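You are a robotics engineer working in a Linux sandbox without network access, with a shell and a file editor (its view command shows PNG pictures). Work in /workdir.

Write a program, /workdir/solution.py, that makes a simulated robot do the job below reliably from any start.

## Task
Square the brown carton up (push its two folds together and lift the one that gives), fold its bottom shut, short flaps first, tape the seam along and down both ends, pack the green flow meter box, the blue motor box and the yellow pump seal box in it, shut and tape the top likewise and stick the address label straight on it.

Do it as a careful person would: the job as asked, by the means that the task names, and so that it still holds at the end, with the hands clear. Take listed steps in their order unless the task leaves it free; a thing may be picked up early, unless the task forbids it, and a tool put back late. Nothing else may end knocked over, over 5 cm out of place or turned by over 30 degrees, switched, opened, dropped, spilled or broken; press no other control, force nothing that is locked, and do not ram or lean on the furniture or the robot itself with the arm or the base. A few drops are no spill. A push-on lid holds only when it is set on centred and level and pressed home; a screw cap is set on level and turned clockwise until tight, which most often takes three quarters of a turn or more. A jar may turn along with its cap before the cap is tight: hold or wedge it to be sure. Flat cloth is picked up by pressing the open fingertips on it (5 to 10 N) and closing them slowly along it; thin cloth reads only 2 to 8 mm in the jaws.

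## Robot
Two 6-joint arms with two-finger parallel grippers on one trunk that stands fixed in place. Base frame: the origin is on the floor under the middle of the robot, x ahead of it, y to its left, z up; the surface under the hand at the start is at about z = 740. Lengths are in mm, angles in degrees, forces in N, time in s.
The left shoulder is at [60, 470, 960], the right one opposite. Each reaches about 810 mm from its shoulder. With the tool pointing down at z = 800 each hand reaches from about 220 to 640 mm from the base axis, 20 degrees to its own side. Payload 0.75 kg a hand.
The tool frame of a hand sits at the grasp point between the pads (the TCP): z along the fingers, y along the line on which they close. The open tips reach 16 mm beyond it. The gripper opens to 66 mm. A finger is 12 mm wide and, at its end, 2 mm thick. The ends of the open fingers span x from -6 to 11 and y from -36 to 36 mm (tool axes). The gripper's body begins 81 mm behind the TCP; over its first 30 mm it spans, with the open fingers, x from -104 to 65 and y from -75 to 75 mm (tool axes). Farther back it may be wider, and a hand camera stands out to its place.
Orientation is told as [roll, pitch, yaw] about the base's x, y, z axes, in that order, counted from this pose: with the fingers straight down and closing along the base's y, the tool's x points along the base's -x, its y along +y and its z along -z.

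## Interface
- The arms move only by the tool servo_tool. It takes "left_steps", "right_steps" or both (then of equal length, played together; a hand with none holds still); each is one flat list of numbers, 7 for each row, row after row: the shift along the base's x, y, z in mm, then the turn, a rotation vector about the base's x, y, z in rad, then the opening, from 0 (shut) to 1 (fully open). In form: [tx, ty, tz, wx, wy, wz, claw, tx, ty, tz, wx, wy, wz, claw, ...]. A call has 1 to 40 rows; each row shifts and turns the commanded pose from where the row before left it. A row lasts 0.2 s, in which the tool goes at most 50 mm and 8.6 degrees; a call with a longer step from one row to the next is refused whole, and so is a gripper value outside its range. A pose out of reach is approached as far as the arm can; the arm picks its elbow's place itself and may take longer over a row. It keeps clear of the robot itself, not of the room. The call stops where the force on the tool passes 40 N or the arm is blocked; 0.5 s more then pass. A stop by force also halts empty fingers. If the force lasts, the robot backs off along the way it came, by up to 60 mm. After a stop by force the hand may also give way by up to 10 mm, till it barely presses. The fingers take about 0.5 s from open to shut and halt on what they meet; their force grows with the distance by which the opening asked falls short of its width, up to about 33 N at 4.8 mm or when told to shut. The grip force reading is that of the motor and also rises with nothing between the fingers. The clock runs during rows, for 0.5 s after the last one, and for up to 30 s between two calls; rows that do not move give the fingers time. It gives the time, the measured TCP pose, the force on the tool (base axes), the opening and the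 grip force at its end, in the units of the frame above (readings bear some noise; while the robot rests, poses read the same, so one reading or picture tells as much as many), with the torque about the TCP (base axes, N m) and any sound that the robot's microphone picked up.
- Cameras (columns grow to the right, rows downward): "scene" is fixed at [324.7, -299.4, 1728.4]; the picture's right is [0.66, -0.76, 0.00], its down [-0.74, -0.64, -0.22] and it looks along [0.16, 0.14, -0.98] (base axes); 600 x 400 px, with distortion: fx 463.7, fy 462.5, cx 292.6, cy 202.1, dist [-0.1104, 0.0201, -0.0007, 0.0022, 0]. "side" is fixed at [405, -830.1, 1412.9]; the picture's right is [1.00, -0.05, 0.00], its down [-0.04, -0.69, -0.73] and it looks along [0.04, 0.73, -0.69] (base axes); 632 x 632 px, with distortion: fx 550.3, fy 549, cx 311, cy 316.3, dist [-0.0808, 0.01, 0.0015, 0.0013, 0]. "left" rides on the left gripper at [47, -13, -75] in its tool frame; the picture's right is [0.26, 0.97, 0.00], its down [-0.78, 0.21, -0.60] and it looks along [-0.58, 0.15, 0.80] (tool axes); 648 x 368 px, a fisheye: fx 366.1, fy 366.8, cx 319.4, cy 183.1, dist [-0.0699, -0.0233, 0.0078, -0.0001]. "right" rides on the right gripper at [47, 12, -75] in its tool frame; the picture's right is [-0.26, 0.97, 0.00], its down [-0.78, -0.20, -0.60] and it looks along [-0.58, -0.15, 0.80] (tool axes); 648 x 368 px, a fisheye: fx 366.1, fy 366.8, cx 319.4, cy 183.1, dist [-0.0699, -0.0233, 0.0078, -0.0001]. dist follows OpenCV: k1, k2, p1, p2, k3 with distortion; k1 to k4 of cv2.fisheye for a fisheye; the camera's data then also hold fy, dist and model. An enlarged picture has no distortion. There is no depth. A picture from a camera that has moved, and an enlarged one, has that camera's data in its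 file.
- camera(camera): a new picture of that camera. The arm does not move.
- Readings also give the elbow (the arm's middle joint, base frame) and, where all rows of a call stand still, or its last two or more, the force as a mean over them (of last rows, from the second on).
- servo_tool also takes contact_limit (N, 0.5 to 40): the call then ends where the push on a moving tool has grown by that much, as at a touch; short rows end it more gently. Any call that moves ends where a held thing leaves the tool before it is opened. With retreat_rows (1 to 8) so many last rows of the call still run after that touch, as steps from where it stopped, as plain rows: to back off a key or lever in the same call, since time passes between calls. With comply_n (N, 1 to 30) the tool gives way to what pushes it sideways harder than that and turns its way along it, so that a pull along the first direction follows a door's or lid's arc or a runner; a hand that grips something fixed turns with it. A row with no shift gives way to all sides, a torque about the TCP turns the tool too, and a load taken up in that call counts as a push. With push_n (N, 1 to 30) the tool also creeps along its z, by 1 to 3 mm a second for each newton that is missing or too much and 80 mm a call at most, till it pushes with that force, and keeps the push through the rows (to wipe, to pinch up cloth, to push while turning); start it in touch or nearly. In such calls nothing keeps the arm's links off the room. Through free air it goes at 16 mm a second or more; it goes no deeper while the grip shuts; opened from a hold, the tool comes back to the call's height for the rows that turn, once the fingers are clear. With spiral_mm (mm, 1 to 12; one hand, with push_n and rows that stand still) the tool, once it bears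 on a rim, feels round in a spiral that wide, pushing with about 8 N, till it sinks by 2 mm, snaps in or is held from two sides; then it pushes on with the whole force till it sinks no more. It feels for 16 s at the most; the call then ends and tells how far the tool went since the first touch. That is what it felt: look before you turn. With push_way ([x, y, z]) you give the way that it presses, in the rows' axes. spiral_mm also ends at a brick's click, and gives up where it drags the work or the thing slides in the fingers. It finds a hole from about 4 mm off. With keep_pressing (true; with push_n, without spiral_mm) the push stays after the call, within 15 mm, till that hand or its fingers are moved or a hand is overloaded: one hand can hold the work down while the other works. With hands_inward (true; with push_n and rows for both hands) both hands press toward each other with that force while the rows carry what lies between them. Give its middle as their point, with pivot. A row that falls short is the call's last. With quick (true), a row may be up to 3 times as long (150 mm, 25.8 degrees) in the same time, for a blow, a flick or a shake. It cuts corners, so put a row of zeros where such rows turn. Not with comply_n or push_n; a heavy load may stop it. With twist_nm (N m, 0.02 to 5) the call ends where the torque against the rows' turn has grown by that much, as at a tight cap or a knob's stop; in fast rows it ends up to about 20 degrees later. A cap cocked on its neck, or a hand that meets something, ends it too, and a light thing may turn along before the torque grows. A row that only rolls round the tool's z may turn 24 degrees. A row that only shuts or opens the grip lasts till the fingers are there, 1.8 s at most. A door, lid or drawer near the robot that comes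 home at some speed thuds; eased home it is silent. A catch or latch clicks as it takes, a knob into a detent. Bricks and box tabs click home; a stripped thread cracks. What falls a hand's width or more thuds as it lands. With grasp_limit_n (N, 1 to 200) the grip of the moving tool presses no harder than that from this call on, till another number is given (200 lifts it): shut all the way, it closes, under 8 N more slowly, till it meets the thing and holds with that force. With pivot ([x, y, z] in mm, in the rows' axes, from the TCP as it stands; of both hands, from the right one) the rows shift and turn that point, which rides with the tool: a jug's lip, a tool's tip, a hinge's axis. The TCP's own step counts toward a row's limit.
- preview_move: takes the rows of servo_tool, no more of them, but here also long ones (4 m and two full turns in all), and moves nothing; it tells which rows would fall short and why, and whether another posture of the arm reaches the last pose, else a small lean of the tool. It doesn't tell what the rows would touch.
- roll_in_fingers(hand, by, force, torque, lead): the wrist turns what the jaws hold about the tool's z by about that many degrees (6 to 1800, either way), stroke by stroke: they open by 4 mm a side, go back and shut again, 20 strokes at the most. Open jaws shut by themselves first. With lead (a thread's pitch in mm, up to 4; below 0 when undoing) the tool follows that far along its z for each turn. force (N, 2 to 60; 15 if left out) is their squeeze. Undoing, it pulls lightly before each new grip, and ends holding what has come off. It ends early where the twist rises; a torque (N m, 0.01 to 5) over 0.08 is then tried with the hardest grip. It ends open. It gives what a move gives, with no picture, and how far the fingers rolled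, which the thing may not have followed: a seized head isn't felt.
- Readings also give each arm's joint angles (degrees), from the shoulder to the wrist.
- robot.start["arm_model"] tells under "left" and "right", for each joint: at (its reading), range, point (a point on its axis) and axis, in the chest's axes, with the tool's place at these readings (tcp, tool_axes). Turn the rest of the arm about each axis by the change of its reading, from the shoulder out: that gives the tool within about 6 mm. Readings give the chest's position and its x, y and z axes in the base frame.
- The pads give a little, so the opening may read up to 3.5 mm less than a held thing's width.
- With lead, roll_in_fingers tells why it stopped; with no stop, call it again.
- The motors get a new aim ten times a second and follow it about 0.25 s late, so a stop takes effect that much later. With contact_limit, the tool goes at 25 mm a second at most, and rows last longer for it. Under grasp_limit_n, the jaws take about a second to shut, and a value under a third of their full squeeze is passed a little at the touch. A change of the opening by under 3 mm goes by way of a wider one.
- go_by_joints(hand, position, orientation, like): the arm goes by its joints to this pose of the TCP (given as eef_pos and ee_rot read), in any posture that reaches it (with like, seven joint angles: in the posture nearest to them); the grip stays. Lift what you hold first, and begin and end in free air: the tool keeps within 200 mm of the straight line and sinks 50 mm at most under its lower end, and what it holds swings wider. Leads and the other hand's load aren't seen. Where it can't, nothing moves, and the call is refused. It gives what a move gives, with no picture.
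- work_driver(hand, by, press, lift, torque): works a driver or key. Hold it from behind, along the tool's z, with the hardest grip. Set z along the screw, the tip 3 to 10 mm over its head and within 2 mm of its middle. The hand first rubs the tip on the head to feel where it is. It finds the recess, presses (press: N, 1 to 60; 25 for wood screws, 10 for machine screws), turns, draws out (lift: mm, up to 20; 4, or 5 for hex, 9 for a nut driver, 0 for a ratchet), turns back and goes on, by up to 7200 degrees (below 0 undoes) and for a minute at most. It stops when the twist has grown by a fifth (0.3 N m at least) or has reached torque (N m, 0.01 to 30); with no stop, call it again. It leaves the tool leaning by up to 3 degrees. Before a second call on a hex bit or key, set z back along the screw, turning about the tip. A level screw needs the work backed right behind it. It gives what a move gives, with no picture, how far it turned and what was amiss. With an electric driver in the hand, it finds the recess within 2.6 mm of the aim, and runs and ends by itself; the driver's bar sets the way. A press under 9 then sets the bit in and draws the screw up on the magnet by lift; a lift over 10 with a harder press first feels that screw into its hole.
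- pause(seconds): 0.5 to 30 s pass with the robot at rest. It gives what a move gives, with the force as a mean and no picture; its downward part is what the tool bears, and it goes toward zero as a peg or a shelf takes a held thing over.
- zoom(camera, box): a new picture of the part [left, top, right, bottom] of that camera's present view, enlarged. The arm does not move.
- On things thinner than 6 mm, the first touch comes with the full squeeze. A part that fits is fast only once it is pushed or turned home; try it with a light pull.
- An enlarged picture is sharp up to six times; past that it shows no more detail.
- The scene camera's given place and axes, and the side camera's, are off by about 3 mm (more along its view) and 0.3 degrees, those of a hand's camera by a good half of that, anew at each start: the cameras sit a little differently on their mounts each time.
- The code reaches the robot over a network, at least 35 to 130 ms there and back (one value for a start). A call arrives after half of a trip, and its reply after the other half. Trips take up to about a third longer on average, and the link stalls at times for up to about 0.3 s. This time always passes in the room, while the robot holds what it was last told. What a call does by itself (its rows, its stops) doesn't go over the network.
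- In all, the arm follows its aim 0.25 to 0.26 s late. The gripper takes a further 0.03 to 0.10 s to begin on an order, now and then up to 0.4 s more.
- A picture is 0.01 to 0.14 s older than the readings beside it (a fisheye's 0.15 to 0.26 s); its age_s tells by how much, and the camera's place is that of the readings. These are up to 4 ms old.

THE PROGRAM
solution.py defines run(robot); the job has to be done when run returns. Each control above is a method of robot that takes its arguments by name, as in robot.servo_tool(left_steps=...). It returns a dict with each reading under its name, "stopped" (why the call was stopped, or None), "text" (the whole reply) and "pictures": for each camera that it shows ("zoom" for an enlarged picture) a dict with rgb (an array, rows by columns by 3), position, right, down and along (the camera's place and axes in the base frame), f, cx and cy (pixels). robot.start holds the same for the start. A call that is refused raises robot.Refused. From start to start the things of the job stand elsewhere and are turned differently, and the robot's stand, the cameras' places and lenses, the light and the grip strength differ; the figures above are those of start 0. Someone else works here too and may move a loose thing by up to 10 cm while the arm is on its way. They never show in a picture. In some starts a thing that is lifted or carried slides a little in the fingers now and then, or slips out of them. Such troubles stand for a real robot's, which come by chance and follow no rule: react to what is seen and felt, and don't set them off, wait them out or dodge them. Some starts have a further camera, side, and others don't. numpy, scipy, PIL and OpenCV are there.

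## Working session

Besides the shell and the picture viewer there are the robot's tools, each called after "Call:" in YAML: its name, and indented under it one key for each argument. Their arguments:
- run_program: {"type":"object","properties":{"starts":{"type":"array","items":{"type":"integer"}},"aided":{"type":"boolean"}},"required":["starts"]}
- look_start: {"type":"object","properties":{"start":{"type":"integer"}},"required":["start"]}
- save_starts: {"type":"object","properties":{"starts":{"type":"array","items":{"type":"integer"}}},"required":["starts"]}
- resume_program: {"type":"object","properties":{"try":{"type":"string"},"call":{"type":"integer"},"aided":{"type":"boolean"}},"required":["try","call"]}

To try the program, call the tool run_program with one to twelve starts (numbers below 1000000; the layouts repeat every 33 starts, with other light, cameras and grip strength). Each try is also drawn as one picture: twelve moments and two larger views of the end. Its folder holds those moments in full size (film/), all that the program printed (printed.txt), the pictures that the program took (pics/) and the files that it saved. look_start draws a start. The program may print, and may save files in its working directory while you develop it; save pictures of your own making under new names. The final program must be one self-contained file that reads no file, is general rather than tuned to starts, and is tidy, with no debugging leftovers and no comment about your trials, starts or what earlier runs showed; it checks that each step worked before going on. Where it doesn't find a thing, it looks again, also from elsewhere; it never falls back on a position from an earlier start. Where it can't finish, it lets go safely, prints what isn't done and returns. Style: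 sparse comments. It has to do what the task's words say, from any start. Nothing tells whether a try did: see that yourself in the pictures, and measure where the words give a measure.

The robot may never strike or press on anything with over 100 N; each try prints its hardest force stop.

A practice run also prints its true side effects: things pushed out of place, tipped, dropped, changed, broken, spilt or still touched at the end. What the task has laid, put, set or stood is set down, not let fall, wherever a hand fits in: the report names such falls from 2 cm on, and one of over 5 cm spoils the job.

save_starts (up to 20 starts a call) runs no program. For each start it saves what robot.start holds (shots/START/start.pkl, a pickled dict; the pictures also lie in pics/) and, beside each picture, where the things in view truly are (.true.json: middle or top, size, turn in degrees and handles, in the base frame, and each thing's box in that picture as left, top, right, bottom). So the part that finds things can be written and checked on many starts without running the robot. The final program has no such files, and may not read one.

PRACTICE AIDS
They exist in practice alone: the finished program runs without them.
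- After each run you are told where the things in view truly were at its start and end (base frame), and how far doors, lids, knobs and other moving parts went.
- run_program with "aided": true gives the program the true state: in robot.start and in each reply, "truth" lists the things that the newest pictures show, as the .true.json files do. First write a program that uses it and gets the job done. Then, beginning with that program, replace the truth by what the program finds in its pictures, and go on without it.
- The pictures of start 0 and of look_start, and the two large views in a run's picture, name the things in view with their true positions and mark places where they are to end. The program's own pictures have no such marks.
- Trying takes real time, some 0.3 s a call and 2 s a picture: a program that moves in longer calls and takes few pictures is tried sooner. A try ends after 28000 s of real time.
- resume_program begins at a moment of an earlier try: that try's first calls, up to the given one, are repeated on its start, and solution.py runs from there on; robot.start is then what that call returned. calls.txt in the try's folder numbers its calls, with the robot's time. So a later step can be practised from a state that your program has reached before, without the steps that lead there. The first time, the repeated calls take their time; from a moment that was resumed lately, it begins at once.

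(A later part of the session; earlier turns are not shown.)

```bash
cd /workdir; ls; cat stop.txt; wc -l src/*.py; cat devsol.py
```

```text
__pycache__
chk.py
d1.txt
d2.txt
dev.py
devsol.py
dry.py
e1.py
e2.py
e3.py
e4.py
eng.py
ex.py
exp_grip.py
exp_gun.py
exp_long.py
exp_overbend.py
exp_pop.py
exp_pop2.py
fitk.py
lay.pkl
lib.py
log.pkl
main.py
main_old.py
mk
mklay.py
pics
py
rl
runs
sh.py
shots
solution.py
src
st
start0
stats.py
stop.txt
sub.py
t1.py
t10.py
t11.py
t12.py
t13.py
t14.py
t15.py
t16.py
t17.py
t18.py
t19.py
t2.py
t20.py
t21.py
t22.py
t23.py
t24.py
t25.py
t26.py
t27.py
t28.py
t29.py
t3.py
t4.py
t5.py
t6.py
t7.py
t8.py
t9.py
tab.py
v
label
  158 src/a_geometry.py
  259 src/b_arms.py
  176 src/c_sight.py
  144 src/d_things.py
  164 src/e_eyes.py
  271 src/f_boxes.py
  261 src/g_flat.py
  257 src/h_flaps.py
  177 src/i_tape.py
   76 src/j_label.py
   99 src/k_job.py
 2042 total
import sys; sys.path.insert(0,'/workdir')
from dev import *
STOP=open('/workdir/stop.txt').read().strip()
TRIES=3
NAMES='survey square stand shut1 tape1 flip pack shut2 tape2 label'.split()
class D(DevMixin,Job):
    def attempt(s,step):
        n=[]
        def f():
            try: return step()
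            except (Trouble,s.robot.Refused) as e:
                w=[f'{x.name}:{x.lineno}' for x in traceback.extract_tb(e.__traceback__)][1:5]
                log('TROUBLE',repr(e)[:200],*w); print('%.0fs'%s.robot.t,str(e)[:90],w[1:3]); s.look(); n.append(1)
                if len(n)>=TRIES: raise SystemError('enough')
                raise
        return super().attempt(f)
def run(robot):
    s,name=D.begin(robot); S=[f for _,f in s.steps()]
    for n,f in list(zip(NAMES,S))[NAMES.index(name)+1 if name else 0:]:
        try: bad=s.attempt(f)
        except Exception as e:
            log(traceback.format_exc()); print(n,repr(e)[:200],[f.lineno for f in traceback.extract_tb(e.__traceback__)][1:6]); s.look(); return
        if bad: print('GAVE UP',n); log('GAVE UP',n); return
        s.mark(n)
        if n==STOP: s.look(); return
```

```bash
cd /workdir; cat src/j_label.py; cat src/k_job.py
```

```text
# ---------------------------------------------------------------- the label

LABEL_PLACE = Pose((0, 38, TOP))     # on one long flap, over the edge of the tape


def label_pinch(place, hold, out=0, up=0, width=None, tilt=22):
    """Fingers above and below the label's near end; hold gives their turn from its length and which is on top."""
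    way = turn(Z, hold[0]) @ place.u
    return tips(place(15 - LABEL[0] / 2, 0, up) - way * out, axes(way * cos(tilt) - Z * sin(tilt), Z * hold[1]), width)


def dab(place, u, v, up=0, force=0, width=0):
    R = down(place.yaw + 90, 22) if width else down(place.yaw + 116, 36)
    return tips(place(u, v, 3 + up), R, width, -Z * force)


class Labeller(Taper):
    def lay_label(self, pose):
        self.label = pose
        self.things["label"] = Block(pose, (*LABEL, 4))
        self.things["feeder"] = Block(pose @ Pose((33, 0, -37.5)), (120, 122, 75))

    def take_label(self):
        left = self.left
        self.lay_label(self.search(lambda views: find_label(self.masked(views)), self.label.p, "the label"))
        label, blocks = self.label, self.obstacles("label", "feeder", "carton")

        def room(hold):
            aims = [label_pinch(label, hold, *at) for at in ((0, 0), (45, 4), (85, 90))]
            aims += [label_pinch(self.carton @ LABEL_PLACE, hold, 0, up, tilt=30) for up in (8, 90)]
            return min(10, *(self.fits(left, aim.pose, blocks, 26) for aim in aims))

        hold = max(itertools.product((0, -12, 12, -24, 24, -36, -48, -60, -72), (1, -1)), key=room)
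        self.send(left, label_pinch(label, hold, 45, 4, 26))
        self.look(left)
        self.fly(left, label_pinch(label, hold, 30, 4), within=2)
        self.go(left, label_pinch(label, hold), speed=40)
        self.grip(left, 0)
        del self.things["label"]
        self.held[left] = "label", hold
        self.go(left, [label_pinch(label, hold, 20, 6), label_pinch(label, hold, 85, 25)], speed=40)
        self.fly(left, label_pinch(label, hold, 85, 90))

    def stick_label(self):
        left, right = self.both
        if left not in self.held:
            self.settle()
            self.take_label()
        place, hold = self.carton @ LABEL_PLACE, self.held[left][1]
        self.approach(left=label_pinch(place, hold, 0, 90, tilt=30), right=dab(place, 30, -60, 70))
        self.look(left, right)
        self.fly(left, label_pinch(place, hold, -12, 55, tilt=30), within=2)
        self.look(right)
        self.go(left, [label_pinch(place, hold, -10, 42, tilt=30), label_pinch(place, hold, -3, 22, tilt=30)], speed=40)
        self.look(right)
        self.go(left, label_pinch(place, hold, 0, 8, tilt=30), speed=40)
        self.look(right)
        self.fly(right, [dab(place, 25, 0, 50), dab(place, 25, 0, 20)], within=3)
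        self.go(right, [dab(place, 25, 0), dab(place, 25, 0, 0, 5)], speed=40)
        self.go(left, label_pinch(place, hold, 0, 11, 10, tilt=30))
        self.release(left, 10)
        self.look(left)
        self.go(left, label_pinch(place, hold, 30, 14, tilt=30), speed=30)
        self.look(left)
        self.fly(left, label_pinch(place, hold, 70, 50, tilt=30))
        self.fly(right, dab(place, 25, 0, 30))
        self.rest(left)
        self.look(right)
        for width, v in ((22, 0), (22, 26), (JAW, 26), (JAW, 0), (JAW, -26), (22, -26)):
            self.fly(right, dab(place, 0, v, 18, 0, width))
            self.go(right, [dab(place, 0, v, 0, 0, width), dab(place, 0, v, 0, 6, width)], speed=40)
            self.fly(right, dab(place, 0, v, 18, 0, width))
        self.fly(right, dab(place, 0, 0, 80, 0, 22))
        self.look(right)
        self.rest()

# ---------------------------------------------------------------- the job

class Job(Labeller):
    def __init__(self, robot):
        super().__init__(robot)
        self.held, self.carton, self.shear, self.gun_home, self.strips = {}, None, 0.0, None, []

    def survey(self):
        self.things["unknown"] = Block(Pose((500, 0, TABLE + 40)), (600, 2000, 80))
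        self.rest()
        flat = self.search(lambda views: find_flat(self.steepest(views)), vec(430, -200, TABLE), "the carton")
        views = self.look()
        boxes = {colour: box for colour in BOXES for box in [find_box(self.steepest(views), colour)] if box}
        middle = (level(flat[0], flat[1], TABLE, flat[2]) @ MIDDLE).p
        tours = {arm: self.outlooks(arm, middle + Y * (70 - 30 * arm.side), 7) for arm in self.both}
        for stops in zip(*tours.values()):
            self.sweep({arm: self.route(arm, q) for arm, q in zip(tours, stops)})
            self.wait(0.5)
            views += [self.view(hand) for hand in HANDS]
        self.rest()
        now = self.search(lambda some: find_flat(self.steepest(some)), middle, "the carton")
        again = self.steepest(self.look())
        shifts = [norm(box.pose.p - (find_box(again, c, box) or box).pose.p) for c, box in boxes.items()]
        if max(shifts + [norm(now[:2] - flat[:2])]) > 10:
            raise Trouble("something has moved")
        found = self.calibrate(views, flat, boxes)
        if not found:
            raise Trouble("the cameras' pictures do not agree")
        self.base, self.angle = level(*found.x[:2], TABLE, found.x[2]), FLAT
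        self.see_lying(FLAT)
        self.lay_gun(self.search(find_gun, vec(440, -580, TABLE), "the tape gun"))
        self.lay_label(self.search(find_label, vec(540, 130, FEEDER_TOP), "the label"))
        views = self.look()
        for colour in BOXES:
            self.see_box(colour, views)
        del self.things["unknown"]

    def pack_all(self):
        self.settle()
        for _ in range(3):
            if max(self.flaps[::2]) > -18:
                self.splay()
                self.settle()
        for colour in SLOTS:
            self.pack(colour)

    def recover(self):
        """Takes the hands back from wherever they stopped, and sets down what they hold."""
        for arm in self.both:
            name = self.held.get(arm, ("",))[0]
            if name == "carton" and arm.width > 0.5:
                self.go(arm, Aim(arm.pose - Z * 25, None, -Z * 2), speed=40)
            if name == "carton" or name and name != "label" and arm.width < 8:
                self.release(arm, 40)
                if name == "gun":
                    self.lay_gun(level(*arm.pose.p[:2], TABLE + 29, 0))
        for arm in self.both:
            if arm.pose.p[2] < self.skyline() + 40 and np.abs(arm.joints - REST).max() > 4:
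                back = arm.lean(arm.pose @ Pose(-Z * 30) + Z * 15)
                self.fly(arm, [Aim(back), Aim(arm.lean(back + Z * 80))], speed=80)
        for arm, (name, _) in list(self.held.items()):
            if name == "gun":
                self.rest(self.left)
                self.put_gun()
            elif name in BOXES:
                self.put(arm, self.origin, JAW)
        self.rest()

    def attempt(self, step):
        """Runs the step, and again after a trouble. Gives the last trouble, or None."""
        for _ in range(5):
            try:
                return step()
            except (Trouble, self.robot.Refused) as error:
                trouble = error
            for _ in range(2):
                try:
                    self.recover()
                    break
                except (Trouble, self.robot.Refused):
                    pass
        return trouble

    def steps(self):
        return [("finding the things", self.survey), ("squaring the carton", self.square_up),
                ("standing it up", self.stand_up), ("shutting the bottom", self.shut), ("taping the bottom", self.tape),
                ("turning the carton over", self.turn_over), ("packing", self.pack_all), ("shutting the top", self.shut),
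                ("taping the top", self.tape), ("sticking the label on", self.stick_label)]


def run(robot):
    job = Job(robot)
    steps = job.steps()
    for i, (_, step) in enumerate(steps):
        trouble = job.attempt(step)
        if trouble:
            print("Stopped because %s. Not done: %s." % (trouble, ", ".join(name for name, _ in steps[i:])))
            return
```

```bash
cd /workdir; ./mk; cp devsol.py solution.py; cat dev.py; cat rl py mk
```

```text
import sys,os,glob,pickle,time,traceback
sys.path.insert(0,'/workdir')
os.environ.setdefault('OMP_NUM_THREADS','1')
import numpy as np, cv2
import main
from main import *
np.set_printoptions(precision=1,suppress=True,linewidth=200)
def I(v): return ' '.join('%.0f'%x for x in np.ravel(v))
def log(*a):
    with open('log.txt','a') as f: print(*a,file=f)
class Proxy:
    def __init__(s,r): s.r=r; s.n=0; s.last=r.start; s.truth={}; s.fresh={}; s.t=r.start['t']; s.hook=None
    def __getattr__(s,k):
        if k in('Refused','start'): return getattr(s.r,k)
        def f(**kw):
            s.n+=1; o=getattr(s.r,k)(**kw)
            if 'left_width' in o: s.last=o; s.t=o['t']
            s.fresh={t['name'].replace('brown carton ','').replace('brown carton','C'):t for t in o.get('truth',[])}; s.truth.update(s.fresh)
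            return o
        return f
def key(L): return np.array([L['t'],*L['left_eef_pos'],*L['right_eef_pos']])
def slim(v):
    w=copy.copy(v); w.maps={}; w.hue=w.strength=w.light=None; w.clear=v.clear.astype(np.uint8); return w
def fat(w):
    v=View(w.name,w.data,w.grey); v.__dict__.update({k:x for k,x in w.__dict__.items() if x is not None and k!='maps'}); v.clear=w.clear.astype(np.float32); return v
def true_gun(T,w):
    g=T['red tape gun']; d=unit(np.array(g['centre'])-g['handles'][0]); z=unit(w-d*(w@d)); x=turn(z,-10.4)@d
    return Pose(g['centre'],np.column_stack([x,np.cross(z,x),z]))
class DevMixin:
    quiet=False
    def tstr(s):
        T=s.robot.fresh; o=[]
        if 'C' in T and 'back wall' in T:
            c=(np.array(T['C']['centre'])+T['back wall']['centre'])/2; o.append(f"c {I(c)} y{T['C']['yaw']:.0f} t{T['C']['tilt']}")
        elif 'C' in T: o.append(f"C {I(T['C']['centre'])} y{T['C']['yaw']:.0f}")
        for k in sorted(T):
            if 'now' in T[k] and (('flap' in k and abs(T[k]['now'])>2) or k=='left wall'): o.append(''.join(w[0] for w in k.split()[:2])+'=%.0f'%T[k]['now'])
        if 'red tape gun' in T and s.right in s.held and s.held[s.right][0]=='gun' and 'C' in T and 'back wall' in T and T['red tape gun']['tilt']>60:
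            B=level(*c,wrap(T['C']['yaw']+30,180)-30); E=s.right.pose@s.held[s.right][1].pose; G=true_gun(T,E.w)
            f=lambda G,B:I([*(B.local(G(*ROLLER))-(0,0,TOP)),np.degrees(np.arctan2(G.u@B.u,-G.u[2])),np.degrees(np.arcsin(G.w[2]))])
            o=[x for x in o if not x.endswith('=90') and x[:2]!='lw']+['G',f(G,B),'est',f(E,s.carton)]
        for k in T:
            if 'label' in k and 'feeder' not in k and s.left in s.held and s.held[s.left][0]=='label': o=[x for x in o if not x.endswith('=90') and x[:2]!='lw']+['LB',I(T[k]['centre']),'y%.0f t%.0f'%(T[k]['yaw'],T[k]['tilt'])]
        return ' '.join(o)
    def play(s,tracks,**o):
        goal={a:a.fk(t[-1][0]) for a,t in tracks.items()}
        if s.robot.t-getattr(s,'t0',0)>330: raise SystemError('stage too long')
        try: ok=super().play(tracks,**o)
        finally:
            st=sys._getframe(1)
            while st.f_back and st.f_code.co_name in('move','go','glide','fly','sweep','travel','send','grip','touch','rest','play'): st=st.f_back
            log(f"#{s.robot.n} {s.robot.t:.0f}s {st.f_code.co_name}:{st.f_lineno}",*[f"{a.hand[0].upper()} {I(goal[a].p)} e {I(a.pose.p-goal[a].p)} r{norm(between(goal[a].R,a.pose.R)):.0f} w{a.width:.0f} f{norm(vec(*s.robot.last[a.hand+'_force'])):.0f}"+(f" F {I(tracks[a][-1][2])}" if norm(tracks[a][-1][2]) else '')+' |' for a in tracks],s.tstr(),'STOP '+s.robot.last['stopped'][:150] if s.robot.last['stopped'] else '',*re.findall('heard.*',s.robot.last['text']))
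        return ok
    def view(s,name):
        v=super().view(name); os.makedirs('views',exist_ok=True)
        v.est=dict(carton=s.carton,flaps=getattr(s,'flaps',None),right=s.right.pose,left=s.left.pose,held={a.hand:h for a,h in s.held.items()})
        pickle.dump((slim(v),s.robot.fresh),open(f'views/{s.robot.n:03d}_{name}.pkl','wb')); return v
    def fit_carton(s,views,upright):
        t=time.process_time(); f,p=super().fit_carton(views,upright); log('  fit',sys._getframe(1).f_code.co_name,upright,'%.2f %.0f'%(f.share,f.length),I(f.x),'%.1fs'%(time.process_time()-t),'|',s.tstr()); return f,p
    def see_lying(s,*a):
        super().see_lying(*a); log('  lying',I([*s.base.p[:2],s.base.yaw,s.angle]),'|',s.tstr())
    def taped(s):
        r=super().taped(); log('  taped',r); return r
    def lay_strip(s):
        r=super().lay_strip(); log('  stuck',r); return r
    def mark(s,name):
        s.wait(.5); r=s.robot; s.robot=None
        pickle.dump((s.__dict__,r.n,name),open('/workdir/st/'+'_'.join('%.1f'%x for x in key(r.last))+'.pk2','wb')); s.robot=r
        s.t0=r.t; log('MARK',name,r.n,'t %.0f'%r.t)
    @classmethod
    def begin(cls,robot):
        r=Proxy(robot)
        if robot.start['t']==0: return cls(r),None
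        f=min(glob.glob('/workdir/st/*.pk2'),key=lambda f:np.abs(np.array([float(x) for x in os.path.basename(f)[:-4].split('_')])-key(robot.start)).sum())
        s=cls.__new__(cls); s.__dict__,r.n,name=pickle.load(open(f,'rb')); s.robot=r; s.__dict__.setdefault('gun_home',None); s.__dict__.setdefault('strips',[]); s.t0=r.t; s.carton and s.stand(s.carton,s.flaps); log('RESUME',name,f,key(robot.start)); return s,name
def views_of(run,lo=0,hi=999):
    V=[]; T={}
    for f in sorted(glob.glob(f'/workdir/runs/{run}/views/*.pkl')):
        if lo<=int(os.path.basename(f)[:3])<=hi:
            w,t=pickle.load(open(f,'rb')); v=fat(w); v.n=int(os.path.basename(f)[:3]); v.truth=t; V.append(v); T.update(t)
    return V,T
def draw(v,M=(),box=None,rad=200,size=400,mask=True):
    im=v.data['rgb'][:,:,::-1].copy(); k=1; o=np.zeros(2)
    if mask: im[v.clear<.5]=(im[v.clear<.5]*.6+(70,0,0)).astype(np.uint8)
    if box is not None:
        c=v.project(np.array([box],float))[0]; r=rad*v.data['f']/norm(np.array(box)-v.pose.p); k=size/(2*r); o=c-r
        im=cv2.warpAffine(im,np.array([[k,0,-k*o[0]],[0,k,-k*o[1]]]),(size,size),flags=cv2.INTER_CUBIC)
    for Q,_ in M:
        for poly in v.project(rims(Q)).reshape(len(Q),-1,2): cv2.polylines(im,[((poly-o)*k*8).astype(np.int32)],True,(255,0,255),1,cv2.LINE_AA,3)
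    return im
from lib import sheet
#!/bin/bash
# rl run start [grep]
r=${1:-$(ls /workdir/runs | tail -1 | cut -d_ -f1)}
for d in /workdir/runs/${r}_start${2:-*}; do echo "== $(basename $d)"; grep -E -- "${3:-.}" $d/log.txt | cut -c1-${W:-220}; done
#!/bin/bash
PYTHONPATH=/workdir:$PYTHONPATH exec python3 "$@"
#!/bin/bash
cd /workdir; cat src/*.py > main.py; python3 -m pyflakes main.py 2>/dev/null || python3 -c "import ast;ast.parse(open('main.py').read())"
```

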